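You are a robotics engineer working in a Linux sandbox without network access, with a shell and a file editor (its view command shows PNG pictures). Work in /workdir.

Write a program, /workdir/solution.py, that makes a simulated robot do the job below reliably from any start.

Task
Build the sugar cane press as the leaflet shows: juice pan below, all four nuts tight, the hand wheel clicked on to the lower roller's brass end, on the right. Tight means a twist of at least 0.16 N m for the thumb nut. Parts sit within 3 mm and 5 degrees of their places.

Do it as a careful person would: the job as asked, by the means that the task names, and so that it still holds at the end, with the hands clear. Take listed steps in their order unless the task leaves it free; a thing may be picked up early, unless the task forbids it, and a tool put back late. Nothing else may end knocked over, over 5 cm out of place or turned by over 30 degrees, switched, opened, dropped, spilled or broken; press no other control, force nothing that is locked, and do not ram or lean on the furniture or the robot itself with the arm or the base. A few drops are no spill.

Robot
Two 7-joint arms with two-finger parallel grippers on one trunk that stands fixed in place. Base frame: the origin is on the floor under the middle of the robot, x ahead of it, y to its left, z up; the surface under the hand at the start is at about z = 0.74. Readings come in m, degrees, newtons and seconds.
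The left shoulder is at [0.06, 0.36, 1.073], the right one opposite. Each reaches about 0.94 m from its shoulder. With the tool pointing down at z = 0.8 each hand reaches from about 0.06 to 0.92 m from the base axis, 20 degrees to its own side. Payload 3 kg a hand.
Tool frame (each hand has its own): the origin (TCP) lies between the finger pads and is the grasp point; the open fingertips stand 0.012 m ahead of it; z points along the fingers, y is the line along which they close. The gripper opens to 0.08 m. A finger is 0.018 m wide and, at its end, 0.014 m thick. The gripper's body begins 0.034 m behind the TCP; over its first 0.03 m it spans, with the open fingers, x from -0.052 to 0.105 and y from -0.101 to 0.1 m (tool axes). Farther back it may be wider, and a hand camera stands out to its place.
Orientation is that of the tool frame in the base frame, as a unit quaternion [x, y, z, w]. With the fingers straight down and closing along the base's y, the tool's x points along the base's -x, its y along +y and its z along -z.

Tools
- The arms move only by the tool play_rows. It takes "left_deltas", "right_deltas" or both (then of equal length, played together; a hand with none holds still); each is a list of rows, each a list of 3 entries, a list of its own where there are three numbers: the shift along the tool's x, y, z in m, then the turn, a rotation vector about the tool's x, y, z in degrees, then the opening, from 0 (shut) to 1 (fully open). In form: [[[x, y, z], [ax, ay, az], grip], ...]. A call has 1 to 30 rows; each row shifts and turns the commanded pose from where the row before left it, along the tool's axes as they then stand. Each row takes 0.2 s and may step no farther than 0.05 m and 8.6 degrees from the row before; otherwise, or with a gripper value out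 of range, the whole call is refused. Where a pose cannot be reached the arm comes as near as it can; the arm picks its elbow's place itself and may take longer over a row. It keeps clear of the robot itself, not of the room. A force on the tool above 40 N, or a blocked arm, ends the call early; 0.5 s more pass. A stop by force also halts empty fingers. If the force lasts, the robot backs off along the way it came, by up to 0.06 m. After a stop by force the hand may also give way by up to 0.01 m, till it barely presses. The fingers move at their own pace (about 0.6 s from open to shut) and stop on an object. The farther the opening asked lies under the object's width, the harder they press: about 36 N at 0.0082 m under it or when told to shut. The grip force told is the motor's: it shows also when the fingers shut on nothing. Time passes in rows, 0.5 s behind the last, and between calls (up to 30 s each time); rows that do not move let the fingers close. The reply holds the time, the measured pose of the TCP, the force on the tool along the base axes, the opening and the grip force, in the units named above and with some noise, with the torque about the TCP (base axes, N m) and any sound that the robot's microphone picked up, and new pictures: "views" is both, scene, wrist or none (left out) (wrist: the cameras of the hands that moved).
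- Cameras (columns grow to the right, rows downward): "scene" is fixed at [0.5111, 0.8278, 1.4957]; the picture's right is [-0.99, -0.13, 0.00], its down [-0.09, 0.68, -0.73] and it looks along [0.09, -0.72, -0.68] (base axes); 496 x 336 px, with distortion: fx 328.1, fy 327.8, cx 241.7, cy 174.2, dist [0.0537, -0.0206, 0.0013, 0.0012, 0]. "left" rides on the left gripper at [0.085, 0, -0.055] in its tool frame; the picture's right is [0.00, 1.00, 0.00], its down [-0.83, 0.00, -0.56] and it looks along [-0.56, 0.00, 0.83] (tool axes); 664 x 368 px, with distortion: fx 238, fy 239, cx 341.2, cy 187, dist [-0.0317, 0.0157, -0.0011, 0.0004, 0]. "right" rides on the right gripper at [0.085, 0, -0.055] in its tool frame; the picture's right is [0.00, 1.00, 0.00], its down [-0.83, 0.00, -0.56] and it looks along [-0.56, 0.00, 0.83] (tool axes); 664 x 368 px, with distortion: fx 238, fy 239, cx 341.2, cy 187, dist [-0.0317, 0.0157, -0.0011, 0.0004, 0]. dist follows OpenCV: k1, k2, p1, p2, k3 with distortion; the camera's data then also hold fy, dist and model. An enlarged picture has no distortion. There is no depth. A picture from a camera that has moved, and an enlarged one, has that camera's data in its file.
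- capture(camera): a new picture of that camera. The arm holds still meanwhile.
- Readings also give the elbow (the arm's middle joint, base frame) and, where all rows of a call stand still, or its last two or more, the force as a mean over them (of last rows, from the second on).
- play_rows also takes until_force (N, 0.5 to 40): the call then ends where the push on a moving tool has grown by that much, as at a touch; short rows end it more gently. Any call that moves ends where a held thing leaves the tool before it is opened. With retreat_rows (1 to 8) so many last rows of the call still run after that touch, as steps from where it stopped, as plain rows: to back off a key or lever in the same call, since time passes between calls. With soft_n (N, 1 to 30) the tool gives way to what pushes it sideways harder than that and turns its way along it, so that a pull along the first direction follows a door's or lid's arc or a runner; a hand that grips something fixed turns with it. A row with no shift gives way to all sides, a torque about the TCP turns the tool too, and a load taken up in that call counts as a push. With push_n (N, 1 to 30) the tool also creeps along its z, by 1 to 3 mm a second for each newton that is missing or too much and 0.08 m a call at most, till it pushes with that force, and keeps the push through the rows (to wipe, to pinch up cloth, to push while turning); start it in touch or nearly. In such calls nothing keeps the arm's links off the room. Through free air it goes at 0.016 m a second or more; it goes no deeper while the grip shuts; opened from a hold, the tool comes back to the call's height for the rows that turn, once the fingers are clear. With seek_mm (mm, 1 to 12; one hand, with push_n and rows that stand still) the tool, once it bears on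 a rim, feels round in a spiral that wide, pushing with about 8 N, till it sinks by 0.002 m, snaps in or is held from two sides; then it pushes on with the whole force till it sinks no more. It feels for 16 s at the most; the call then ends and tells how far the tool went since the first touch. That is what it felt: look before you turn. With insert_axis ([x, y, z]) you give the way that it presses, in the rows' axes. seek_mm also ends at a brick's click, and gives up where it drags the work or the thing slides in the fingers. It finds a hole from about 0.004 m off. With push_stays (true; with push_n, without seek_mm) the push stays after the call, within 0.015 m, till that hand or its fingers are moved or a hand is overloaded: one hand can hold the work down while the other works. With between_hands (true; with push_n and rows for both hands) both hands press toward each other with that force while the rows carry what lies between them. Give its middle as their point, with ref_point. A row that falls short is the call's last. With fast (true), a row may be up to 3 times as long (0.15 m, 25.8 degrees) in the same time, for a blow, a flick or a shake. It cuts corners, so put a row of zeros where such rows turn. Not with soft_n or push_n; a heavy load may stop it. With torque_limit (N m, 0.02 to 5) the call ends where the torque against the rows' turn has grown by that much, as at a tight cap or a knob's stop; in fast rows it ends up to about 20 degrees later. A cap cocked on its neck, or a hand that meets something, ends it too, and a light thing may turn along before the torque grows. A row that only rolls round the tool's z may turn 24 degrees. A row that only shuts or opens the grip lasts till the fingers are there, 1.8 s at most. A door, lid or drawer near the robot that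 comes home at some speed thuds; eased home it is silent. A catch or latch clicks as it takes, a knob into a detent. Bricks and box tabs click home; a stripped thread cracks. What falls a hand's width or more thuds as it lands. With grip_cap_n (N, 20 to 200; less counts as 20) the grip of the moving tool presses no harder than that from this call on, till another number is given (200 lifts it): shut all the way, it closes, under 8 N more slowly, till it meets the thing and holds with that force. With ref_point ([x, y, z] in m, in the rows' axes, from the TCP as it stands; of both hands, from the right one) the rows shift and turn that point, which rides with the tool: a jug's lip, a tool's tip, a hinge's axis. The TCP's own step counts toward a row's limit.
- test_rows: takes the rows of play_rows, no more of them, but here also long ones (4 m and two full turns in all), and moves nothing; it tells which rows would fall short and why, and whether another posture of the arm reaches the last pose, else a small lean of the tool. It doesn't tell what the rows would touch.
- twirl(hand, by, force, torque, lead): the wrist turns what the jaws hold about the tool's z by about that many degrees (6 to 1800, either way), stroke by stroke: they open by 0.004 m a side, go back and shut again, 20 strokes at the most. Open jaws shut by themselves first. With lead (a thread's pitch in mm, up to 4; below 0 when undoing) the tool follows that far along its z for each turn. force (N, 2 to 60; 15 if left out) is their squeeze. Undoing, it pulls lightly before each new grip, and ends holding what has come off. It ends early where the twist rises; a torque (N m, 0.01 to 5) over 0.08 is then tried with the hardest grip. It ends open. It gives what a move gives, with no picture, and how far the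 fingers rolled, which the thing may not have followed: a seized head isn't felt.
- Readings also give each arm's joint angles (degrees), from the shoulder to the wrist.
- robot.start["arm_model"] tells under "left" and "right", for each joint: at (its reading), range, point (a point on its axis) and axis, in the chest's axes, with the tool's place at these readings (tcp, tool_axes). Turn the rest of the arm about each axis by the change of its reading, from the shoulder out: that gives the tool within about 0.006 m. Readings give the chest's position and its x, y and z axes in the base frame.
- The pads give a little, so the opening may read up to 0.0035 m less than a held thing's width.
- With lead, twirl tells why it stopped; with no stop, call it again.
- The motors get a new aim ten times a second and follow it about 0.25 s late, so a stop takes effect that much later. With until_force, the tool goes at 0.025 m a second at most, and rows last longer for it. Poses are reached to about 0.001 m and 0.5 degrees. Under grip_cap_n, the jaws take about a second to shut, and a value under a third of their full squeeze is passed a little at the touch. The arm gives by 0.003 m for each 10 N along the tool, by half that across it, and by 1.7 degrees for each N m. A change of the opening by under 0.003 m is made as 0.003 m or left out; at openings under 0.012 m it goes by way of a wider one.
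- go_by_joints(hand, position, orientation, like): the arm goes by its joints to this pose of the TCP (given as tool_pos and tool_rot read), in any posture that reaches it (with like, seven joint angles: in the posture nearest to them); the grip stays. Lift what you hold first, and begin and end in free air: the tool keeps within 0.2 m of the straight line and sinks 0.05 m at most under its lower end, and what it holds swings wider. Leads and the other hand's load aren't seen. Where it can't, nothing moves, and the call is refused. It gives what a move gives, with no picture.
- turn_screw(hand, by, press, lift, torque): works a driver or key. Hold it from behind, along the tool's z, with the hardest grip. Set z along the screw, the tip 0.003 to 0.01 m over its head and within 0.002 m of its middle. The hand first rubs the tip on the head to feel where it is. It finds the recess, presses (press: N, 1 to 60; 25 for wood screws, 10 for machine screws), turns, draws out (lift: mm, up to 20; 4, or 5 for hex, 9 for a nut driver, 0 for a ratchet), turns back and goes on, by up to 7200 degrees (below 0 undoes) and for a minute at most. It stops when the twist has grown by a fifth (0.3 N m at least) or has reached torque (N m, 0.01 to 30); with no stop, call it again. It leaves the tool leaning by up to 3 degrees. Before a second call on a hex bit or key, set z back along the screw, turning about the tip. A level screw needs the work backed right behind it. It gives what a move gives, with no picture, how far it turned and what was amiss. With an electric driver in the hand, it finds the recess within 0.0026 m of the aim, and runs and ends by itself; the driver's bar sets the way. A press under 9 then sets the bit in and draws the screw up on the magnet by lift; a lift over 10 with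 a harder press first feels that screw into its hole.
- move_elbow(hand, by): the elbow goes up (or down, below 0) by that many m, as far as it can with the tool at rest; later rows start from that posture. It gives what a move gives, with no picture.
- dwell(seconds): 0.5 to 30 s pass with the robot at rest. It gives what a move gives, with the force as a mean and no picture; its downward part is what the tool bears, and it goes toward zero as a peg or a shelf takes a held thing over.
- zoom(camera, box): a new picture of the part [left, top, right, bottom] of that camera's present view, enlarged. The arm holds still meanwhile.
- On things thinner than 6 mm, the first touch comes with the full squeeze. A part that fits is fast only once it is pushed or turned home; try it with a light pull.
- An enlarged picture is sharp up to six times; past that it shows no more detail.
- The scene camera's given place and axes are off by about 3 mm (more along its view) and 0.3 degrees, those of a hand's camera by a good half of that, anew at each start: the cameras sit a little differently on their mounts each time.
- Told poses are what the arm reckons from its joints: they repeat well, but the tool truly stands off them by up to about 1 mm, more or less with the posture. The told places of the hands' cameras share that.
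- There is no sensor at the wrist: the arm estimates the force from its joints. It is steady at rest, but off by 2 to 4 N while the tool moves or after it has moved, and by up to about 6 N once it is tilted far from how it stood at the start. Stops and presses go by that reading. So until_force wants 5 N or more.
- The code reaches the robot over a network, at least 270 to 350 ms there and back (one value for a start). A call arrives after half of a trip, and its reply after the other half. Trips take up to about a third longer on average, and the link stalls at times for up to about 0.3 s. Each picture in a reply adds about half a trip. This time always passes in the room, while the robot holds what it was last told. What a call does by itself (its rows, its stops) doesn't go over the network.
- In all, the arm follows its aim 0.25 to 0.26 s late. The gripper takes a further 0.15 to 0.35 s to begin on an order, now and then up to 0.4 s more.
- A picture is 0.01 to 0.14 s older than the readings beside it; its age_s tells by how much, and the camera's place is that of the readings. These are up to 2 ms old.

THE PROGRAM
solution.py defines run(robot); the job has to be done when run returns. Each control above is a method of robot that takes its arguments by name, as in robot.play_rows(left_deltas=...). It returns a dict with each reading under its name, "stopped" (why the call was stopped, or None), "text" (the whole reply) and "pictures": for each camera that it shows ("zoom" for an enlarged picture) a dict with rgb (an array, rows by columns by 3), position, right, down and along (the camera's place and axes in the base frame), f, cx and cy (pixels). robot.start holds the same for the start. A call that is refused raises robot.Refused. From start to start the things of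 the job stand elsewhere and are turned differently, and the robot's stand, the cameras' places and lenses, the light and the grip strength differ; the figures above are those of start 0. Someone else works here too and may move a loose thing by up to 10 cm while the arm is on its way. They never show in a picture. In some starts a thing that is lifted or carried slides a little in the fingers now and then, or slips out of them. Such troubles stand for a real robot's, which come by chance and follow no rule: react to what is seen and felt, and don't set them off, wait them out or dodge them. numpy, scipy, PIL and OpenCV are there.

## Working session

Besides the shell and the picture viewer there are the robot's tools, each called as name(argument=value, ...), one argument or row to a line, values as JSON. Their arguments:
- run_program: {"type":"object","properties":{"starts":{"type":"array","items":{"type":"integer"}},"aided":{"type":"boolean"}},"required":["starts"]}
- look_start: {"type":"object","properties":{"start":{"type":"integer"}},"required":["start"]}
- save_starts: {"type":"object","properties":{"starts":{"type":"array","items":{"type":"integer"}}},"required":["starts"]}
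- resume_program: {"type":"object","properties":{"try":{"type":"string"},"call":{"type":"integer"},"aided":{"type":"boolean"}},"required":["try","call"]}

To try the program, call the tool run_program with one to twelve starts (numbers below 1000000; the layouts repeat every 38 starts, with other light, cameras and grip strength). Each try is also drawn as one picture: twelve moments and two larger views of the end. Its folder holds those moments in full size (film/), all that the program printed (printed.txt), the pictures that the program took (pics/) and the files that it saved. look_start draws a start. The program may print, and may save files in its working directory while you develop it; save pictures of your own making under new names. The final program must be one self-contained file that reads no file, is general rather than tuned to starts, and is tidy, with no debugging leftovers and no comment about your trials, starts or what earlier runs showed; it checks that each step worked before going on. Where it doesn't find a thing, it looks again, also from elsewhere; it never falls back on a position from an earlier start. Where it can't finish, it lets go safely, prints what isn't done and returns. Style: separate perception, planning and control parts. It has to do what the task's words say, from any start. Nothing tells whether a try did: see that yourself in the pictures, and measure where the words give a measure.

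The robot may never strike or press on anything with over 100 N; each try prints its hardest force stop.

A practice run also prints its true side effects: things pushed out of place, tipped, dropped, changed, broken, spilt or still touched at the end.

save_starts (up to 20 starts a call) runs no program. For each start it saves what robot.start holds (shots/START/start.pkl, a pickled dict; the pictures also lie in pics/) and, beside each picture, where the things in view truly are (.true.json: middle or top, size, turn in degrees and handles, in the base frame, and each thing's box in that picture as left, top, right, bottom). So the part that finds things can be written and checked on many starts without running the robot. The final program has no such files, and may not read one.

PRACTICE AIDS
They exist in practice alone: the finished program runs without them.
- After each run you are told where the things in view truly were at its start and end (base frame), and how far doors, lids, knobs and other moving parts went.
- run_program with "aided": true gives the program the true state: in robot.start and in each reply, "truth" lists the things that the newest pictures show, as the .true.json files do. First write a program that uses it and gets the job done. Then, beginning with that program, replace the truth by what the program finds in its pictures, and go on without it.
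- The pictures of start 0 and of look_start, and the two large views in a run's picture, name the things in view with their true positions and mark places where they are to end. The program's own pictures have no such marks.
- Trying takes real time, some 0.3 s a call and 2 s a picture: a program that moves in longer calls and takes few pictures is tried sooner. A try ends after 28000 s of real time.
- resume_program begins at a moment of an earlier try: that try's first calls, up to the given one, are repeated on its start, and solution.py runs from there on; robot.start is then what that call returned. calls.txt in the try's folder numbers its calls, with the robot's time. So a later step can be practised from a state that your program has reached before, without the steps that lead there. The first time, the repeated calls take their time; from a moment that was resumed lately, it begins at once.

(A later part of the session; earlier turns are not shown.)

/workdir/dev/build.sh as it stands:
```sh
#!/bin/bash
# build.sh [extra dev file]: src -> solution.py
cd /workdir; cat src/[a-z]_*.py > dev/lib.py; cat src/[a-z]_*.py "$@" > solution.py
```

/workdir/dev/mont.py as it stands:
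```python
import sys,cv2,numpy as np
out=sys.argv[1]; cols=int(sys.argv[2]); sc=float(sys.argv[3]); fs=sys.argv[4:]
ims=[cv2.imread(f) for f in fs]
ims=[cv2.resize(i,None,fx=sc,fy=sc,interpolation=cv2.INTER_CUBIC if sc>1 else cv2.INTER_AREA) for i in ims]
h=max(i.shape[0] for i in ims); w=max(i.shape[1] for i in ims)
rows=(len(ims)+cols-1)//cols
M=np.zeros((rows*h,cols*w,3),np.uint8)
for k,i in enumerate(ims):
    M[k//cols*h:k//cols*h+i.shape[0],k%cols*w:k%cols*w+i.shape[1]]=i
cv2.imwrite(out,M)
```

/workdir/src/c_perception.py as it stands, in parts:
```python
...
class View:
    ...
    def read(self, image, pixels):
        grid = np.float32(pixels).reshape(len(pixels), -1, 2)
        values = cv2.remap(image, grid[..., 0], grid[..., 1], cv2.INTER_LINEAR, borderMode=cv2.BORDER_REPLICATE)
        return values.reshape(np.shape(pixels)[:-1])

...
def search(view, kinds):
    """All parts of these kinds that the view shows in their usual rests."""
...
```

```bash
cd /workdir; cat > /tmp/sl.py <<'E'
import glob,re,numpy as np
for f in sorted(glob.glob('runs/*/log.txt')):
    L=open(f).read().split('\n')
    for i,l in enumerate(L):
        if 'RECOVER the' in l and 'slipped' in l:
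            name=re.search(r'RECOVER the (.*) slipped',l).group(1)
            prev=[x for x in L[:i] if x and not x.startswith('#')][-1]
            m=re.search(r'\[([-\d., e]+)\] F',prev)
            p=np.array(eval('['+m.group(1)+']'))
            w=re.search(r' w ([\d.]+)',prev).group(1)
            now=[x for x in L[i:i+60] if ' NOW '+name in x and 'None true' not in x]
            q=None
            if now:
                q=np.array([float(v) for v in re.search(r'\[([^\]]+)\]',now[0]).group(1).split()])
            print(f[5:-8],name,p.round(2),w,None if q is None else round(float(np.linalg.norm((q-p)[:2])),3))
E
python /tmp/sl.py; ls runs/044_start342; grep -l -i "floor" runs/*/*.txt | head
```

```text
033_start41 spacer bearing [0.55 0.1  0.86] 0.0 0.027
034_start116 thumb nut [0.57 0.01 0.9 ] 0.0 0.049
034_start116 thumb nut [ 0.56 -0.04  0.83] 0.0 0.003
034_start121 juice pan [ 0.63 -0.23  0.96] 0.0 0.03
034_start123 bottom bearing [ 0.61 -0.23  1.  ] 0.0 0.02
034_start123 bottom bearing [ 0.53 -0.29  0.88] 0.0 0.066
034_start123 bottom bearing [ 0.57 -0.24  0.89] 0.0 0.095
034_start123 thumb nut [ 0.49 -0.01  0.83] 0.0 0.002
035_start128 juice pan [ 0.62 -0.37  0.87] 0.0 0.072
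035_start128 bottom bearing [0.53 0.33 0.9 ] 0.0 0.084
035_start128 clamp bearing [ 0.54 -0.06  0.91] 0.0 0.187
035_start128 thumb nut [ 0.56 -0.27  0.9 ] 0.0 0.126
035_start128 thumb nut [ 0.49 -0.24  0.9 ] 0.0 0.017
035_start129 juice pan [ 0.66 -0.31  0.91] 0.0 0.069
035_start129 bottom bearing [0.41 0.52 0.9 ] 0.0 0.025
035_start129 clamp bearing [0.39 0.33 0.91] 0.0 0.274
035_start130 bottom bearing [0.55 0.26 0.9 ] 0.0 0.052
035_start131 bottom bearing [0.46 0.25 0.9 ] 0.0 0.016
035_start131 spacer bearing [0.64 0.41 0.93] 0.0 0.044
035_start131 thumb nut [ 0.57 -0.38  0.9 ] 0.0 None
035_start131 thumb nut [ 0.4  -0.17  0.9 ] 0.0 None
035_start132 bottom bearing [0.62 0.42 0.9 ] 0.0 0.119
035_start132 clamp bearing [ 0.61 -0.1   0.91] 0.0 0.052
035_start132 clamp bearing [ 0.57 -0.01  0.84] 0.0 0.034
035_start132 clamp bearing [0.6  0.14 0.89] 0.0 0.001
035_start132 thumb nut [ 0.62 -0.19  0.9 ] 0.0 0.07
035_start132 thumb nut [ 0.64 -0.24  0.9 ] 0.0 0.043
035_start132 hand wheel [ 0.77 -0.28  0.88] 0.0 0.083
035_start134 bottom bearing [0.65 0.38 0.9 ] 0.0 0.109
035_start134 clamp bearing [ 0.52 -0.02  0.82] 0.0 0.008
035_start134 thumb nut [ 0.59 -0.21  0.9 ] 0.0 0.042
035_start134 thumb nut [ 0.6  -0.34  0.9 ] 0.0 0.131
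035_start134 hand wheel [ 0.71 -0.3   0.95] 0.0 0.1
035_start135 juice pan [ 0.56 -0.22  0.84] 0.0 0.068
035_start135 bottom bearing [0.48 0.37 0.83] 0.0 0.019
035_start135 bottom bearing [0.56 0.53 0.9 ] 0.0 0.031
035_start135 bottom bearing [ 0.6  -0.25  0.89] 0.0 0.001
035_start135 bottom bearing [0.48 0.43 0.89] 0.0 0.005
035_start135 clamp bearing [ 0.5  -0.03  0.91] 0.0 0.117
035_start135 clamp bearing [0.48 0.29 0.95] 0.0 0.053
035_start135 clamp bearing [0.52 0.28 0.84] 0.0 0.024
035_start135 thumb nut [ 0.59 -0.06  0.9 ] 0.0 0.071
035_start135 thumb nut [ 0.56 -0.13  0.9 ] 0.0 0.045
035_start137 bottom bearing [ 0.59 -0.19  0.89] 0.0 0.007
035_start137 spacer bearing [0.41 0.41 0.93] 0.0 0.09
035_start137 thumb nut [0.43 0.07 0.9 ] 0.0 0.256
035_start137 thumb nut [ 0.51 -0.09  0.9 ] 0.0 0.077
035_start143 drive roller [0.68 0.28 0.83] 0.0 0.004
035_start143 spacer bearing [ 0.55 -0.16  0.93] 0.0 0.146
035_start143 clamp bearing [ 0.45 -0.07  0.91] 0.0 0.051
035_start143 thumb nut [ 0.52 -0.04  0.9 ] 0.0 0.096
035_start143 thumb nut [ 0.51 -0.19  0.9 ] 0.0 0.057
035_start147 spacer bearing [0.73 0.42 0.93] 0.0 0.01
035_start147 clamp bearing [0.49 0.16 0.91] 0.0 0.069
035_start147 thumb nut [ 0.55 -0.28  0.9 ] 0.0 0.045
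035_start147 thumb nut [ 0.48 -0.21  0.9 ] 0.0 0.039
035_start147 hand wheel [ 0.71 -0.2   0.94] 0.0 0.107
035_start151 juice pan [ 0.74 -0.16  0.87] 0.0 0.07
035_start151 spacer bearing [0.75 0.28 0.91] 0.0 0.008
035_start151 clamp bearing [ 0.52 -0.01  0.83] 0.0 0.004
035_start151 clamp bearing [ 0.53 -0.01  0.91] 0.0 0.135
035_start151 thumb nut [ 0.59 -0.07  0.9 ] 0.0 0.053
035_start151 thumb nut [0.45 0.07 0.9 ] 0.0 0.095
035_start162 bottom bearing [0.56 0.19 0.82] 0.0 0.007
040_start300 bottom bearing [0.59 0.23 0.86] 0.0 0.033
040_start300 spacer bearing [0.58 0.21 0.88] 0.0 0.041
040_start302 thumb nut [ 0.69 -0.1   0.82] 0.0 0.022
041_start331 bottom bearing [0.49 0.33 0.83] 0.0 0.029
044_start342 bottom bearing [0.43 0.26 0.88] 0.0 None
044_start346 spacer bearing [0.67 0.48 0.85] 0.0 0.011
044_start352 bottom bearing [ 0.68 -0.1   0.94] 0.0 0.071
044_start352 bottom bearing [ 0.64 -0.02  0.88] 0.0 0.004
044_start370 spacer bearing [0.48 0.27 0.85] 0.0 0.005
044_start370 spacer bearing [0.48 0.27 0.85] 0.0 0.005
calls.txt
film
film.png
log.txt
pics
printed.txt
solution.py
state_043_survey.pkl
state_051_trouble.pkl
state_083_jui.pkl
state_095_trouble.pkl
state_300_bot.pkl
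state_484_bot.pkl
views.pkl
```

```bash
cd /workdir; dev/build.sh; cp solution.py dev/solution_v4.py; python -c "import solution; print('ok')"; python dev/wrap.py; wc solution.py; grep -n -i "truth\|pickle\|open(" solution.py | head
```

```text
ok
  2480  14709 122835 solution.py
```

run_program(
  starts=[382,383,385,386,387,388,389,391,392,393,394,395],
)

```text
start 382: the program ran to its end; ended at 1303 s after 345 calls; force stops 0; side effects: none; picture: runs/045_start382/film.png
truly, at the start (base frame, m): juice pan middle [0.696, -0.327, 0.755], turned 95.0 degrees; bottom bearing middle [0.64, 0.482, 0.751], turned 90.0 degrees; bottom bearing middle [0.566, 0.386, 0.751], turned -80.0 degrees; spacer bearing middle [0.533, 0.218, 0.765], turned 106.0 degrees; spacer bearing middle [0.825, 0.142, 0.765], turned 25.0 degrees; clamp bearing middle [0.518, 0.144, 0.756], turned 54.0 degrees; clamp bearing middle [0.545, -0.116, 0.756], turned -96.0 degrees; drive roller middle [0.709, 0.283, 0.77], turned -166.0 degrees; plain roller middle [0.783, 0.314, 0.77], turned -166.0 degrees; thumb nut middle [0.53, 0.013, 0.748], turned 123.0 degrees; thumb nut middle [0.514, -0.042, 0.748], turned 25.0 degrees; thumb nut middle [0.579, -0.176, 0.748], turned -68.0 degrees; thumb nut middle [0.522, -0.229, 0.748], turned 155.0 degrees; hand wheel middle [0.773, -0.2, 0.805], turned 125.0 degrees
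truly, at the end (base frame, m): juice pan middle [0.707, 0.04, 0.767], turned 89.0 degrees; bottom bearing middle [0.707, 0.103, 0.821], turned 90.0 degrees; bottom bearing middle [0.707, -0.023, 0.821], turned 90.0 degrees; spacer bearing middle [0.707, -0.023, 0.857], turned 90.0 degrees; spacer bearing middle [0.707, 0.103, 0.857], turned 90.0 degrees; clamp bearing middle [0.708, 0.101, 0.898], turned 90.0 degrees; clamp bearing middle [0.707, -0.022, 0.898], turned -90.0 degrees; drive roller middle [0.707, 0.027, 0.832], turned 180.0 degrees; plain roller middle [0.708, 0.04, 0.882], turned -180.0 degrees; thumb nut middle [0.737, -0.022, 0.923], turned 112.0 degrees; thumb nut middle [0.677, -0.022, 0.923], turned 39.0 degrees; thumb nut middle [0.677, 0.102, 0.923], turned -48.0 degrees; thumb nut middle [0.737, 0.102, 0.923], turned -170.0 degrees; hand wheel middle [0.707, -0.057, 0.831], turned 1.0 degrees; clay lid middle [0.522, 0.76, 0.757], turned -90.0 degrees; clay lid middle [0.612, 0.69, 0.757], turned -90.0 degrees
The press is built.

start 383: the program ran to its end; ended at 1336 s after 371 calls; force stops 0; side effects: none; picture: runs/045_start383/film.png
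truly, at the start (base frame, m): juice pan middle [0.634, -0.285, 0.755], turned -53.0 degrees; bottom bearing middle [0.572, 0.362, 0.751], turned -160.0 degrees; bottom bearing middle [0.463, 0.421, 0.751], turned 1.0 degrees; spacer bearing middle [0.554, 0.116, 0.765], turned -6.0 degrees; spacer bearing middle [0.451, 0.254, 0.765], turned -17.0 degrees; clamp bearing middle [0.472, 0.15, 0.756], turned -46.0 degrees; clamp bearing middle [0.569, -0.138, 0.756], turned -31.0 degrees; drive roller middle [0.678, 0.369, 0.77], turned 161.0 degrees; plain roller middle [0.758, 0.356, 0.77], turned 161.0 degrees; thumb nut middle [0.493, 0.024, 0.748], turned 148.0 degrees; thumb nut middle [0.48, -0.132, 0.748], turned -157.0 degrees; thumb nut middle [0.519, -0.06, 0.748], turned -44.0 degrees; thumb nut middle [0.508, -0.225, 0.748], turned -175.0 degrees; hand wheel middle [0.753, -0.111, 0.805], turned 113.0 degrees; leaflet middle [0.952, 0.15, 0.873], turned -97.0 degrees
truly, at the end (base frame, m): juice pan middle [0.657, 0.089, 0.767], turned 90.0 degrees; bottom bearing middle [0.658, 0.027, 0.821], turned -90.0 degrees; bottom bearing middle [0.658, 0.153, 0.821], turned -90.0 degrees; spacer bearing middle [0.658, 0.027, 0.857], turned -90.0 degrees; spacer bearing middle [0.658, 0.153, 0.857], turned -90.0 degrees; clamp bearing middle [0.657, 0.151, 0.898], turned -90.0 degrees; clamp bearing middle [0.657, 0.028, 0.898], turned -90.0 degrees; drive roller middle [0.657, 0.078, 0.832], turned -180.0 degrees; plain roller middle [0.658, 0.09, 0.882], turned 180.0 degrees; thumb nut middle [0.627, 0.152, 0.923], turned 156.0 degrees; thumb nut middle [0.687, 0.028, 0.923], turned -137.0 degrees; thumb nut middle [0.687, 0.152, 0.923], turned -23.0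 degrees; thumb nut middle [0.627, 0.028, 0.923], turned -159.0 degrees; hand wheel middle [0.657, -0.007, 0.831], turned 180.0 degrees; clay lid middle [0.472, 0.81, 0.757], turned -90.0 degrees; clay lid middle [0.562, 0.74, 0.757], turned -90.0 degrees
The press is built.

start 385: the program ran to its end; ended at 1534 s after 441 calls; force stops 0; side effects: none; picture: runs/045_start385/film.png
truly, at the start (base frame, m): juice pan middle [0.727, -0.368, 0.755], turned -73.0 degrees; bottom bearing middle [0.708, 0.339, 0.751], turned -132.0 degrees; bottom bearing middle [0.583, 0.241, 0.751], turned -21.0 degrees; spacer bearing middle [0.671, 0.233, 0.765], turned 16.0 degrees; spacer bearing middle [0.533, 0.128, 0.765], turned -9.0 degrees; clamp bearing middle [0.69, 0.101, 0.756], turned -76.0 degrees; clamp bearing middle [0.611, -0.031, 0.756], turned -17.0 degrees; drive roller middle [0.8, 0.237, 0.77], turned 178.0 degrees; plain roller middle [0.88, 0.248, 0.77], turned 178.0 degrees; thumb nut middle [0.55, -0.201, 0.748], turned -6.0 degrees; thumb nut middle [0.548, -0.155, 0.748], turned 171.0 degrees; thumb nut middle [0.654, -0.215, 0.748], turned -161.0 degrees; thumb nut middle [0.565, -0.257, 0.748], turned -50.0 degrees; hand wheel middle [0.796, -0.2, 0.805], turned 61.0 degrees
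truly, at the end (base frame, m): juice pan middle [0.757, -0.009, 0.767], turned -90.0 degrees; bottom bearing middle [0.757, -0.073, 0.821], turned -90.0 degrees; bottom bearing middle [0.758, 0.053, 0.821], turned 90.0 degrees; spacer bearing middle [0.757, 0.053, 0.857], turned -90.0 degrees; spacer bearing middle [0.757, -0.073, 0.857], turned 90.0 degrees; clamp bearing middle [0.756, 0.051, 0.898], turned -90.0 degrees; clamp bearing middle [0.757, -0.071, 0.898], turned 90.0 degrees; drive roller middle [0.757, -0.022, 0.832], turned 0.0 degrees; plain roller middle [0.757, -0.01, 0.882], turned 180.0 degrees; thumb nut middle [0.727, -0.072, 0.923], turned -7.0 degrees; thumb nut middle [0.787, 0.052, 0.923], turned -156.0 degrees; thumb nut middle [0.787, -0.072, 0.923], turned -159.0 degrees; thumb nut middle [0.727, 0.052, 0.923], turned -22.0 degrees; hand wheel middle [0.757, -0.107, 0.831], turned 1.0 degrees; clay lid middle [0.572, 0.71, 0.757], turned -90.0 degrees; clay lid middle [0.572, 0.8, 0.757], turned -90.0 degrees
Trouble: the juice pan slipped.
Trouble: the bottom bearing slipped.
Trouble: the clamp bearing slipped.
The press is built.

start 386: the program ran to its end; ended at 1300 s after 348 calls; force stops 0; side effects: none; picture: runs/045_start386/film.png
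truly, at the start (base frame, m): juice pan middle [0.487, -0.231, 0.755], turned -84.0 degrees; bottom bearing middle [0.406, 0.364, 0.751], turned 59.0 degrees; bottom bearing middle [0.407, 0.514, 0.751], turned 85.0 degrees; spacer bearing middle [0.412, 0.206, 0.765], turned 37.0 degrees; spacer bearing middle [0.711, 0.146, 0.765], turned 28.0 degrees; clamp bearing middle [0.495, 0.305, 0.756], turned -2.0 degrees; clamp bearing middle [0.703, -0.007, 0.756], turned 134.0 degrees; drive roller middle [0.578, 0.343, 0.77], turned 169.0 degrees; plain roller middle [0.659, 0.34, 0.77], turned 169.0 degrees; thumb nut middle [0.363, 0.071, 0.748], turned -115.0 degrees; thumb nut middle [0.423, -0.046, 0.748], turned 126.0 degrees; thumb nut middle [0.346, -0.065, 0.748], turned -121.0 degrees; thumb nut middle [0.374, -0.22, 0.748], turned 115.0 degrees; hand wheel middle [0.659, -0.135, 0.805], turned 115.0 degrees; roller rest middle [0.618, 0.349, 0.748], turned -101.0 degrees; wheel holder middle [0.657, -0.131, 0.757], turned -65.0 degrees
truly, at the end (base frame, m): juice pan middle [0.556, 0.089, 0.767], turned -90.0 degrees; bottom bearing middle [0.557, 0.153, 0.821], turned 90.0 degrees; bottom bearing middle [0.557, 0.027, 0.821], turned 90.0 degrees; spacer bearing middle [0.557, 0.027, 0.857], turned 90.0 degrees; spacer bearing middle [0.557, 0.153, 0.857], turned 90.0 degrees; clamp bearing middle [0.558, 0.028, 0.898], turned -90.0 degrees; clamp bearing middle [0.557, 0.152, 0.898], turned 89.0 degrees; drive roller middle [0.557, 0.077, 0.832], turned -180.0 degrees; plain roller middle [0.557, 0.089, 0.882], turned 180.0 degrees; thumb nut middle [0.527, 0.152, 0.923], turned -113.0 degrees; thumb nut middle [0.587, 0.152, 0.923], turned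 158.0 degrees; thumb nut middle [0.527, 0.028, 0.923], turned -97.0 degrees; thumb nut middle [0.587, 0.028, 0.923], turned 147.0 degrees; hand wheel middle [0.558, -0.008, 0.831], turned 180.0 degrees; clay lid middle [0.462, 0.74, 0.757], turned -90.0 degrees; clay lid middle [0.372, 0.81, 0.757], turned -90.0 degrees
The press is built.

start 387: the program ran to its end; ended at 1269 s after 346 calls; force stops 0; side effects: none; picture: runs/045_start387/film.png
truly, at the start (base frame, m): juice pan middle [0.7, -0.244, 0.755], turned -97.0 degrees; bottom bearing middle [0.498, 0.323, 0.751], turned 151.0 degrees; bottom bearing middle [0.477, 0.553, 0.751], turned -29.0 degrees; spacer bearing middle [0.6, 0.256, 0.765], turned 69.0 degrees; spacer bearing middle [0.516, -0.118, 0.765], turned 19.0 degrees; clamp bearing middle [0.474, 0.208, 0.756], turned -105.0 degrees; clamp bearing middle [0.489, 0.095, 0.756], turned -121.0 degrees; drive roller middle [0.622, 0.413, 0.77], turned 162.0 degrees; plain roller middle [0.702, 0.4, 0.77], turned 162.0 degrees; thumb nut middle [0.525, -0.011, 0.748], turned 105.0 degrees; thumb nut middle [0.452, -0.01, 0.748], turned 116.0 degrees; thumb nut middle [0.453, -0.095, 0.748], turned -171.0 degrees; thumb nut middle [0.56, -0.27, 0.748], turned -32.0 degrees; hand wheel middle [0.666, -0.018, 0.805], turned 103.0 degrees; roller rest middle [0.662, 0.414, 0.748], turned -108.0 degrees
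truly, at the end (base frame, m): juice pan middle [0.656, 0.14, 0.767], turned -90.0 degrees; bottom bearing middle [0.658, 0.203, 0.821], turned 90.0 degrees; bottom bearing middle [0.658, 0.077, 0.821], turned -90.0 degrees; spacer bearing middle [0.658, 0.203, 0.857], turned 90.0 degrees; spacer bearing middle [0.658, 0.077, 0.857], turned 90.0 degrees; clamp bearing middle [0.658, 0.202, 0.898], turned -90.0 degrees; clamp bearing middle [0.658, 0.077, 0.898], turned -90.0 degrees; drive roller middle [0.657, 0.127, 0.832], turned 180.0 degrees; plain roller middle [0.658, 0.14, 0.882], turned 180.0 degrees; thumb nut middle [0.687, 0.078, 0.923], turned 111.0 degrees; thumb nut middle [0.627, 0.078, 0.923], turned 130.0 degrees; thumb nut middle [0.687, 0.202, 0.923], turned -137.0 degrees; thumb nut middle [0.627, 0.202, 0.923], turned 99.0 degrees; hand wheel middle [0.657, 0.042, 0.831], turned 179.0 degrees; clay lid middle [0.472, 0.86, 0.757], turned -90.0 degrees; clay lid middle [0.562, 0.79, 0.757], turned -90.0 degrees
The press is built.

start 388: the program ran to its end; ended at 1392 s after 368 calls; force stops 0; side effects: none; picture: runs/045_start388/film.png
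truly, at the start (base frame, m): juice pan middle [0.546, -0.265, 0.755], turned 25.0 degrees; bottom bearing middle [0.543, 0.552, 0.751], turned -177.0 degrees; bottom bearing middle [0.388, 0.604, 0.751], turned -138.0 degrees; spacer bearing middle [0.427, 0.252, 0.765], turned -118.0 degrees; spacer bearing middle [0.454, 0.504, 0.765], turned -59.0 degrees; clamp bearing middle [0.416, 0.109, 0.756], turned -100.0 degrees; clamp bearing middle [0.69, 0.137, 0.756], turned 163.0 degrees; drive roller middle [0.594, 0.393, 0.77], turned -172.0 degrees; plain roller middle [0.672, 0.418, 0.77], turned -172.0 degrees; thumb nut middle [0.323, 0.144, 0.748], turned -173.0 degrees; thumb nut middle [0.387, 0.029, 0.748], turned -6.0 degrees; thumb nut middle [0.378, -0.022, 0.748], turned -177.0 degrees; thumb nut middle [0.53, -0.128, 0.748], turned -110.0 degrees; hand wheel middle [0.584, -0.001, 0.805], turned 60.0 degrees; wheel holder middle [0.586, 0.003, 0.757], turned -120.0 degrees
truly, at the end (base frame, m): juice pan middle [0.556, 0.191, 0.767], turned 90.0 degrees; bottom bearing middle [0.557, 0.127, 0.821], turned 90.0 degrees; bottom bearing middle [0.557, 0.253, 0.821], turned 90.0 degrees; spacer bearing middle [0.557, 0.253, 0.857], turned -90.0 degrees; spacer bearing middle [0.556, 0.127, 0.857], turned -90.0 degrees; clamp bearing middle [0.556, 0.127, 0.898], turned -90.0 degrees; clamp bearing middle [0.557, 0.251, 0.898], turned -90.0 degrees; drive roller middle [0.556, 0.177, 0.832], turned 180.0 degrees; plain roller middle [0.557, 0.19, 0.882], turned 180.0 degrees; thumb nut middle [0.527, 0.252, 0.923], turned -1.0 degrees; thumb nut middle [0.587, 0.252, 0.923], turned -132.0 degrees; thumb nut middle [0.587, 0.128, 0.923], turned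 -78.0 degrees; hand wheel middle [0.556, 0.093, 0.831], turned 1.0 degrees; clay lid middle [0.462, 0.84, 0.757], turned -90.0 degrees; clay lid middle [0.372, 0.91, 0.757], turned -90.0 degrees; clay mould middle [0.552, 0.82, 0.755], turned -90.0 degrees
Trouble: the thumb nut is not where it was.
The press is built.

start 389: the program ran to its end; ended at 1334 s after 373 calls; force stops 0; side effects: none; picture: runs/045_start389/film.png
truly, at the start (base frame, m): juice pan middle [0.674, -0.274, 0.755], turned 47.0 degrees; bottom bearing middle [0.784, 0.233, 0.751], turned 113.0 degrees; bottom bearing middle [0.482, 0.506, 0.751], turned -18.0 degrees; spacer bearing middle [0.526, 0.16, 0.765], turned -94.0 degrees; spacer bearing middle [0.455, 0.268, 0.765], turned -134.0 degrees; clamp bearing middle [0.786, 0.018, 0.756], turned -6.0 degrees; clamp bearing middle [0.496, 0.039, 0.756], turned -102.0 degrees; drive roller middle [0.671, 0.365, 0.77], turned 180.0 degrees; plain roller middle [0.751, 0.377, 0.77], turned 180.0 degrees; thumb nut middle [0.492, -0.013, 0.748], turned -84.0 degrees; thumb nut middle [0.444, 0.093, 0.748], turned -55.0 degrees; thumb nut middle [0.441, -0.12, 0.748], turned -1.0 degrees; thumb nut middle [0.443, -0.187, 0.748], turned 46.0 degrees; hand wheel middle [0.607, -0.081, 0.805], turned 64.0 degrees; wheel holder middle [0.609, -0.077, 0.757], turned -116.0 degrees
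truly, at the end (base frame, m): juice pan middle [0.657, 0.089, 0.767], turned 90.0 degrees; bottom bearing middle [0.657, 0.153, 0.821], turned 90.0 degrees; bottom bearing middle [0.657, 0.027, 0.821], turned -90.0 degrees; spacer bearing middle [0.657, 0.027, 0.857], turned -90.0 degrees; spacer bearing middle [0.658, 0.153, 0.857], turned -90.0 degrees; clamp bearing middle [0.656, 0.151, 0.898], turned -90.0 degrees; clamp bearing middle [0.657, 0.028, 0.898], turned -90.0 degrees; drive roller middle [0.657, 0.078, 0.832], turned 180.0 degrees; plain roller middle [0.657, 0.091, 0.882], turned -180.0 degrees; thumb nut middle [0.627, 0.152, 0.923], turned -60.0 degrees; thumb nut middle [0.687, 0.028, 0.923], turned -69.0 degrees; thumb nut middle [0.627, 0.028, 0.923], turned 22.0 degrees; thumb nut middle [0.687, 0.152, 0.923], turned 85.0 degrees; hand wheel middle [0.657, -0.007, 0.831], turned 171.0 degrees; clay lid middle [0.472, 0.81, 0.757], turned -90.0 degrees; clay lid middle [0.562, 0.74, 0.757], turned -90.0 degrees
The press is built.

start 391: the program ran to its end; ended at 1463 s after 410 calls; force stops 0; side effects: none; picture: runs/045_start391/film.png
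truly, at the start (base frame, m): juice pan middle [0.686, -0.352, 0.755], turned 108.0 degrees; bottom bearing middle [0.478, 0.283, 0.751], turned -113.0 degrees; bottom bearing middle [0.798, 0.108, 0.751], turned -170.0 degrees; spacer bearing middle [0.619, 0.257, 0.765], turned -121.0 degrees; spacer bearing middle [0.467, 0.178, 0.765], turned 137.0 degrees; clamp bearing middle [0.58, -0.109, 0.756], turned -97.0 degrees; clamp bearing middle [0.499, 0.037, 0.756], turned -107.0 degrees; drive roller middle [0.708, 0.318, 0.77], turned -180.0 degrees; plain roller middle [0.788, 0.332, 0.77], turned -180.0 degrees; thumb nut middle [0.429, -0.071, 0.748], turned 44.0 degrees; thumb nut middle [0.448, -0.173, 0.748], turned -24.0 degrees; thumb nut middle [0.566, -0.221, 0.748], turned 91.0 degrees; thumb nut middle [0.494, -0.377, 0.748], turned -179.0 degrees; hand wheel middle [0.7, -0.208, 0.805], turned 111.0 degrees; wheel holder middle [0.699, -0.204, 0.757], turned -69.0 degrees; roller rest middle [0.746, 0.331, 0.748], turned -90.0 degrees
truly, at the end (base frame, m): juice pan middle [0.656, 0.039, 0.767], turned 89.0 degrees; bottom bearing middle [0.657, -0.023, 0.821], turned -90.0 degrees; bottom bearing middle [0.657, 0.103, 0.821], turned 90.0 degrees; spacer bearing middle [0.657, -0.023, 0.857], turned -90.0 degrees; spacer bearing middle [0.656, 0.103, 0.857], turned -90.0 degrees; clamp bearing middle [0.657, 0.101, 0.898], turned -90.0 degrees; clamp bearing middle [0.657, -0.023, 0.898], turned -90.0 degrees; drive roller middle [0.657, 0.027, 0.832], turned -180.0 degrees; plain roller middle [0.656, 0.04, 0.882], turned 180.0 degrees; thumb nut middle [0.687, 0.102, 0.923], turned 68.0 degrees; thumb nut middle [0.687, -0.022, 0.923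], turned 0.0 degrees; thumb nut middle [0.627, -0.022, 0.923], turned 111.0 degrees; thumb nut middle [0.627, 0.102, 0.923], turned -146.0 degrees; hand wheel middle [0.657, -0.057, 0.831], turned 0.0 degrees; clay lid middle [0.472, 0.76, 0.757], turned -90.0 degrees; clay lid middle [0.562, 0.69, 0.757], turned -90.0 degrees
Trouble: the juice pan is not where it was.
Trouble: the hand touched something on its way to the bottom bearing.
Trouble: the spacer bearing is not where it was.
The press is built.

start 392: the program ran to its end; ended at 1800 s after 525 calls; force stops 0; side effects: none; picture: runs/045_start392/film.png
truly, at the start (base frame, m): juice pan middle [0.708, -0.31, 0.755], turned 43.0 degrees; bottom bearing middle [0.503, 0.138, 0.751], turned 130.0 degrees; bottom bearing middle [0.873, 0.353, 0.751], turned 78.0 degrees; spacer bearing middle [0.512, 0.452, 0.765], turned -144.0 degrees; spacer bearing middle [0.78, 0.206, 0.765], turned -12.0 degrees; clamp bearing middle [0.513, -0.041, 0.756], turned 172.0 degrees; clamp bearing middle [0.488, 0.052, 0.756], turned 127.0 degrees; drive roller middle [0.629, 0.287, 0.77], turned 180.0 degrees; plain roller middle [0.709, 0.3, 0.77], turned 180.0 degrees; thumb nut middle [0.46, -0.086, 0.748], turned -4.0 degrees; thumb nut middle [0.482, -0.185, 0.748], turned -63.0 degrees; thumb nut middle [0.523, -0.123, 0.748], turned 11.0 degrees; thumb nut middle [0.488, -0.279, 0.748], turned -91.0 degrees; hand wheel middle [0.676, -0.119, 0.805], turned 102.0 degrees; roller rest middle [0.667, 0.3, 0.748], turned -90.0 degrees; wheel holder middle [0.675, -0.115, 0.757], turned -78.0 degrees
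truly, at the end (base frame, m): juice pan middle [0.657, 0.039, 0.767], turned 90.0 degrees; bottom bearing middle [0.658, -0.023, 0.821], turned 90.0 degrees; bottom bearing middle [0.657, 0.103, 0.821], turned -90.0 degrees; spacer bearing middle [0.658, -0.023, 0.857], turned -90.0 degrees; spacer bearing middle [0.657, 0.103, 0.857], turned -90.0 degrees; clamp bearing middle [0.657, 0.103, 0.898], turned -90.0 degrees; clamp bearing middle [0.657, -0.022, 0.898], turned 90.0 degrees; drive roller middle [0.658, 0.027, 0.832], turned 180.0 degrees; plain roller middle [0.658, 0.04, 0.882], turned -180.0 degrees; thumb nut middle [0.627, 0.102, 0.923], turned 22.0 degrees; thumb nut middle [0.687, 0.102, 0.923], turned -22.0 degrees; thumb nut middle [0.687, -0.022, 0.923], turned 23.0 degrees; thumb nut middle [0.627, -0.022, 0.923], turned -68.0 degrees; hand wheel middle [0.658, -0.058, 0.831], turned 1.0 degrees; clay lid middle [0.472, 0.76, 0.757], turned -90.0 degrees; clay lid middle [0.562, 0.69, 0.757], turned -90.0 degrees
Trouble: the fingers missed the bottom bearing.
Trouble: the spacer bearing slipped.
Trouble: the thumb nut slipped.
Trouble: the thumb nut did not follow the hand.
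Trouble: the thumb nut did not follow the hand.
Trouble: the thumb nut did not follow the hand.
Trouble: the thumb nut did not follow the hand.
The press is built.

start 393: the program ran to its end; ended at 1374 s after 360 calls; force stops 0; side effects: none; picture: runs/045_start393/film.png
truly, at the start (base frame, m): juice pan middle [0.521, -0.319, 0.755], turned 87.0 degrees; bottom bearing middle [0.485, 0.384, 0.751], turned 167.0 degrees; bottom bearing middle [0.457, 0.072, 0.751], turned -28.0 degrees; spacer bearing middle [0.56, 0.526, 0.765], turned -22.0 degrees; spacer bearing middle [0.469, 0.185, 0.765], turned 13.0 degrees; clamp bearing middle [0.4, 0.205, 0.756], turned 172.0 degrees; clamp bearing middle [0.635, -0.092, 0.756], turned 91.0 degrees; drive roller middle [0.601, 0.217, 0.77], turned 167.0 degrees; plain roller middle [0.682, 0.211, 0.77], turned 167.0 degrees; thumb nut middle [0.496, -0.118, 0.748], turned 107.0 degrees; thumb nut middle [0.429, -0.028, 0.748], turned -49.0 degrees; thumb nut middle [0.407, -0.109, 0.748], turned 55.0 degrees; thumb nut middle [0.491, -0.206, 0.748], turned -169.0 degrees; hand wheel middle [0.668, -0.184, 0.805], turned 79.0 degrees; wheel holder middle [0.669, -0.18, 0.757], turned -101.0 degrees; roller rest middle [0.641, 0.221, 0.748], turned -103.0 degrees
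truly, at the end (base frame, m): juice pan middle [0.607, 0.039, 0.767], turned 90.0 degrees; bottom bearing middle [0.608, 0.103, 0.821], turned -90.0 degrees; spacer bearing middle [0.608, -0.023, 0.857], turned -90.0 degrees; spacer bearing middle [0.608, 0.103, 0.857], turned 90.0 degrees; clamp bearing middle [0.608, -0.023, 0.898], turned 90.0 degrees; clamp bearing middle [0.608, 0.103, 0.898], turned -90.0 degrees; drive roller middle [0.607, 0.027, 0.832], turned 180.0 degrees; plain roller middle [0.608, 0.041, 0.882], turned -180.0 degrees; thumb nut middle [0.637, -0.022, 0.923], turned 114.0 degrees; thumb nut middle [0.577, 0.102, 0.923], turned -32.0 degrees; thumb nut middle [0.637, 0.102, 0.923], turned 85.0 degrees; thumb nut middle [0.577, -0.022, 0.923], turned -158.0 degrees; hand wheel middle [0.607, -0.057, 0.831], turned 179.0 degrees; clay lid middle [0.422, 0.76, 0.757], turned -90.0 degrees; clay lid middle [0.512, 0.69, 0.757], turned -90.0 degrees; clay lid middle [0.512, 0.78, 0.757], turned -90.0 degrees
Trouble: the fingers missed the bottom bearing.
The press is built.

start 394: the program ran to its end; ended at 1415 s after 405 calls; force stops 0; side effects: none; picture: runs/045_start394/film.png
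truly, at the start (base frame, m): juice pan middle [0.668, -0.423, 0.755], turned 42.0 degrees; bottom bearing middle [0.541, 0.334, 0.751], turned 120.0 degrees; bottom bearing middle [0.604, 0.213, 0.751], turned -35.0 degrees; spacer bearing middle [0.528, 0.047, 0.765], turned -97.0 degrees; spacer bearing middle [0.555, -0.156, 0.765], turned 136.0 degrees; clamp bearing middle [0.486, 0.191, 0.756], turned 175.0 degrees; clamp bearing middle [0.531, -0.054, 0.756], turned -111.0 degrees; drive roller middle [0.704, 0.197, 0.77], turned 178.0 degrees; plain roller middle [0.785, 0.207, 0.77], turned 178.0 degrees; thumb nut middle [0.493, -0.242, 0.748], turned 108.0 degrees; thumb nut middle [0.564, -0.275, 0.748], turned -148.0 degrees; thumb nut middle [0.502, -0.312, 0.748], turned 57.0 degrees; thumb nut middle [0.493, -0.399, 0.748], turned -118.0 degrees; hand wheel middle [0.68, -0.22, 0.805], turned 96.0 degrees; wheel holder middle [0.68, -0.216, 0.757], turned -84.0 degrees; roller rest middle [0.743, 0.209, 0.748], turned -92.0 degrees
truly, at the end (base frame, m): juice pan middle [0.707, -0.06, 0.767], turned 90.0 degrees; bottom bearing middle [0.707, -0.123, 0.821], turned -90.0 degrees; bottom bearing middle [0.707, 0.003, 0.821], turned -90.0 degrees; spacer bearing middle [0.707, -0.123, 0.857], turned -90.0 degrees; spacer bearing middle [0.707, 0.003, 0.857], turned 90.0 degrees; clamp bearing middle [0.706, 0.003, 0.898], turned 90.0 degrees; clamp bearing middle [0.707, -0.123, 0.898], turned -90.0 degrees; drive roller middle [0.707, -0.073, 0.832], turned -180.0 degrees; plain roller middle [0.707, -0.06, 0.882], turned -180.0 degrees; thumb nut middle [0.737, -0.122, 0.923], turned 113.0 degrees; thumb nut middle [0.677, 0.002, 0.923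], turned -67.0 degrees; thumb nut middle [0.737, 0.002, 0.923], turned 74.0 degrees; thumb nut middle [0.677, -0.122, 0.923], turned -93.0 degrees; hand wheel middle [0.708, -0.158, 0.831], turned 180.0 degrees; clay lid middle [0.522, 0.66, 0.757], turned -90.0 degrees; clay lid middle [0.522, 0.75, 0.757], turned -90.0 degrees
Trouble: the bottom bearing has shifted in the fingers.
Trouble: the thumb nut slipped.
The press is built.

start 395: the program ran to its end; ended at 1333 s after 370 calls; force stops 0; side effects: none; picture: runs/045_start395/film.png
truly, at the start (base frame, m): juice pan middle [0.726, -0.277, 0.755], turned -68.0 degrees; bottom bearing middle [0.465, 0.296, 0.751], turned 42.0 degrees; bottom bearing middle [0.417, 0.485, 0.751], turned 5.0 degrees; spacer bearing middle [0.434, 0.217, 0.765], turned 70.0 degrees; spacer bearing middle [0.435, 0.128, 0.765], turned 54.0 degrees; clamp bearing middle [0.466, -0.005, 0.756], turned 155.0 degrees; clamp bearing middle [0.393, 0.334, 0.756], turned 13.0 degrees; drive roller middle [0.595, 0.31, 0.77], turned -173.0 degrees; plain roller middle [0.673, 0.333, 0.77], turned -173.0 degrees; thumb nut middle [0.391, -0.077, 0.748], turned -87.0 degrees; thumb nut middle [0.478, -0.088, 0.748], turned -39.0 degrees; thumb nut middle [0.497, -0.16, 0.748], turned -2.0 degrees; thumb nut middle [0.472, -0.247, 0.748], turned 171.0 degrees; hand wheel middle [0.696, -0.123, 0.805], turned 118.0 degrees; leaflet middle [0.839, 0.176, 0.873], turned -91.0 degrees; roller rest middle [0.631, 0.328, 0.748], turned -83.0 degrees
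truly, at the end (base frame, m): juice pan middle [0.607, 0.039, 0.767], turned -90.0 degrees; spacer bearing middle [0.608, -0.023, 0.857], turned 90.0 degrees; clamp bearing middle [0.607, -0.022, 0.898], turned -90.0 degrees; drive roller middle [0.608, 0.027, 0.832], turned 180.0 degrees; plain roller middle [0.608, 0.04, 0.882], turned -180.0 degrees; hand wheel middle [0.608, -0.057, 0.831], turned 0.0 degrees; clay lid middle [0.422, 0.76, 0.757], turned -90.0 degrees; clay lid middle [0.512, 0.69, 0.757], turned -90.0 degrees; clay lid middle [0.512, 0.78, 0.757], turned -90.0 degrees; clay lid middle [0.422, 0.85, 0.757], turned -90.0 degrees; clay mould middle [0.602, 0.67, 0.755], turned -90.0 degrees; clay mould middle [0.602, 0.76, 0.755], turned -90.0 degrees; clay lid middle [0.512, 0.87, 0.757], turned -90.0 degrees
The press is built.
```

View /workdir/runs/045_start395/film.png

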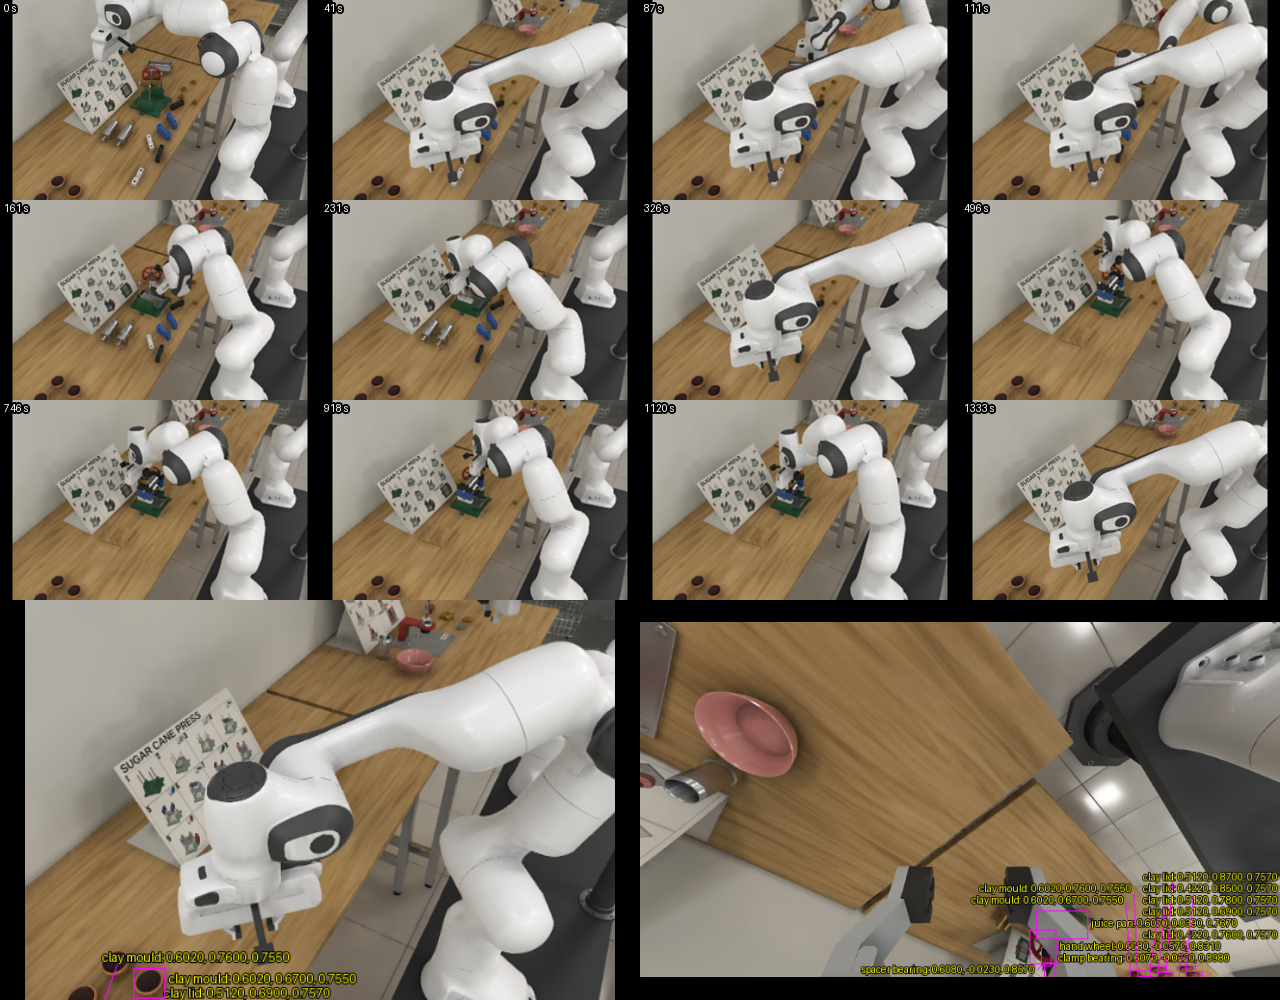

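```bash
cd /workdir; cat dev/pic.py; for s in 388 393 395; do echo $s; grep -n "twirl" runs/045_start$s/calls.txt | awk '{printf "%s ", $1}' | sed -E 's/[0-9]+://g'; echo; ls runs/045_start$s/pics | grep png | tail -14 | tr '\n' ' '; echo; done
```

```text
# pic.py RUN cols scale call... (or file names) -> /tmp/m.png
import sys,re,glob,os,subprocess
def table(R):
    z=[int(re.match(r'\d+',l).group()) for l in open(f'{R}/calls.txt') if re.match(r'\d+',l) and l.split()[-1]=='zoom']
    p=sorted(glob.glob(f'{R}/pics/*_zoom.png'),key=lambda f:int(os.path.basename(f).split('_')[0]))
    return dict(zip(z[len(z)-len(p):],p))
if __name__=='__main__':
    R='/workdir/runs/'+sys.argv[1]; T=table(R)
    if len(sys.argv)<3: print(list(T)); sys.exit()
    fs=[T[min(T,key=lambda n:abs(n-int(a)))] if a.isdigit() else f'{R}/{a}' for a in sys.argv[4:]]
    if os.path.exists('/tmp/m.png'): os.remove('/tmp/m.png')
    subprocess.run(['python','/workdir/dev/mont.py','/tmp/m.png',sys.argv[2],sys.argv[3],*fs])
388
232 233 234 235 238 239 257 258 259 262 263 264 301 302 303 304 305 321 322 325 326 327 328 
313_zoom.png 318_zoom.png 325_zoom.png 328_zoom.png 331_zoom.png 336_zoom.png 344_zoom.png 358_zoom.png 361_zoom.png 368_zoom.png 384_zoom.png 389_zoom.png 396_zoom.png 420_zoom.png 
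393
251 252 253 254 255 271 272 273 274 275 292 293 294 295 296 314 315 316 317 318 
284_zoom.png 301_zoom.png 304_zoom.png 311_zoom.png 324_zoom.png 327_zoom.png 334_zoom.png 348_zoom.png 351_zoom.png 358_zoom.png 372_zoom.png 378_zoom.png 385_zoom.png 411_zoom.png 
395
248 251 252 255 256 274 275 276 279 280 298 299 300 303 304 322 323 324 327 328 
283_zoom.png 301_zoom.png 304_zoom.png 312_zoom.png 330_zoom.png 333_zoom.png 340_zoom.png 357_zoom.png 360_zoom.png 367_zoom.png 384_zoom.png 389_zoom.png 396_zoom.png 422_zoom.png 
```

```bash
cd /workdir; python dev/pic.py 045_start395 3 0.7 258 282 306 330 334 368; cp /tmp/m.png /tmp/m395.png; python dev/pic.py 045_start388 3 0.7 241 266 307 330 334 366; cp /tmp/m.png /tmp/m388.png;  python dev/pic.py 045_start393 3 0.7 257 277 298 320 324 358; cp /tmp/m.png /tmp/m393.png
```

```text
(no output)
```

View /tmp/m395.png

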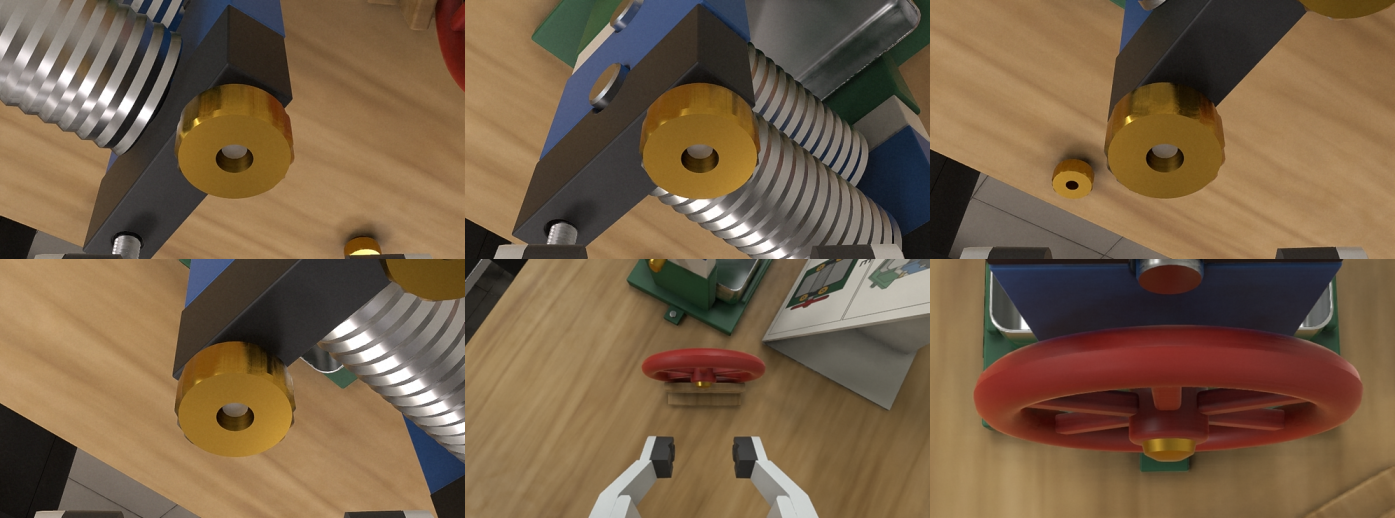

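View /tmp/m388.png

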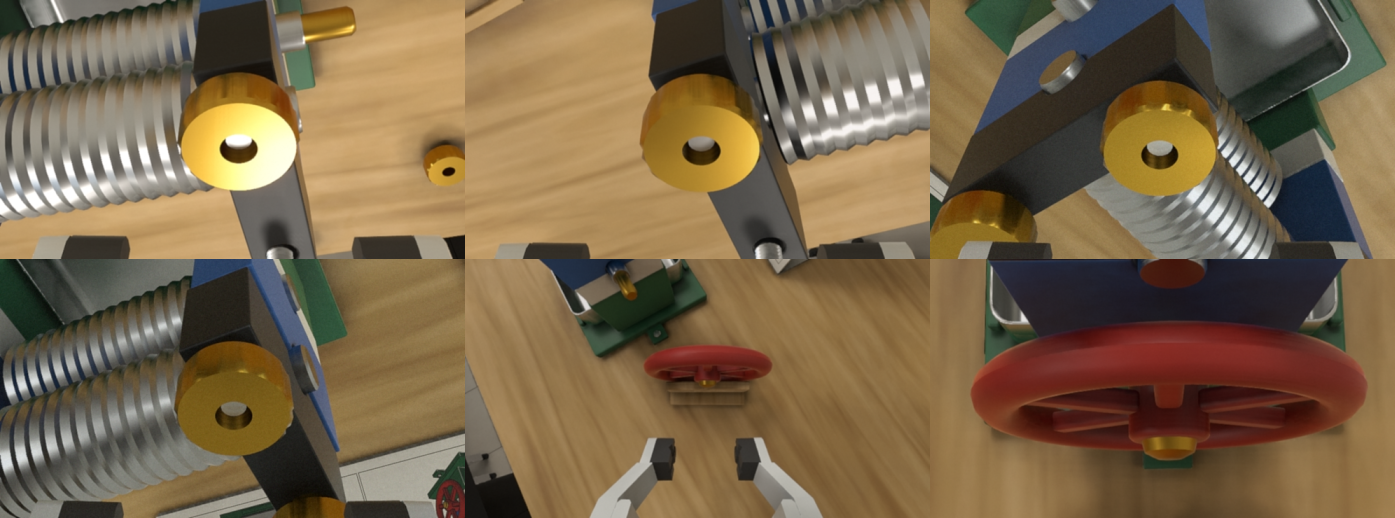

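View /tmp/m393.png

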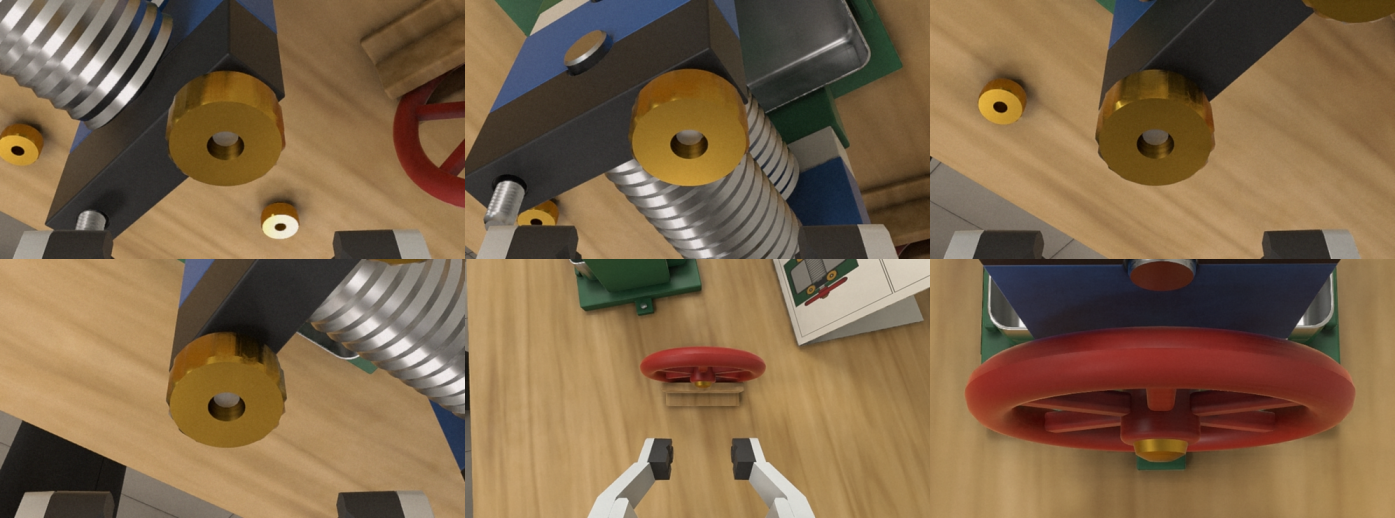

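```bash
cd /workdir; ls runs/045_start389/film; python dev/pic.py 045_start389 3 0.7 340 348 371; tail -5 runs/045_start389/printed.txt
```

```text
00_0s.png
01_40s.png
02_68s.png
03_117s.png
04_195s.png
05_249s.png
06_346s.png
07_430s.png
08_689s.png
09_1010s.png
10_1166s.png
11_1334s.png
The press is built.
```

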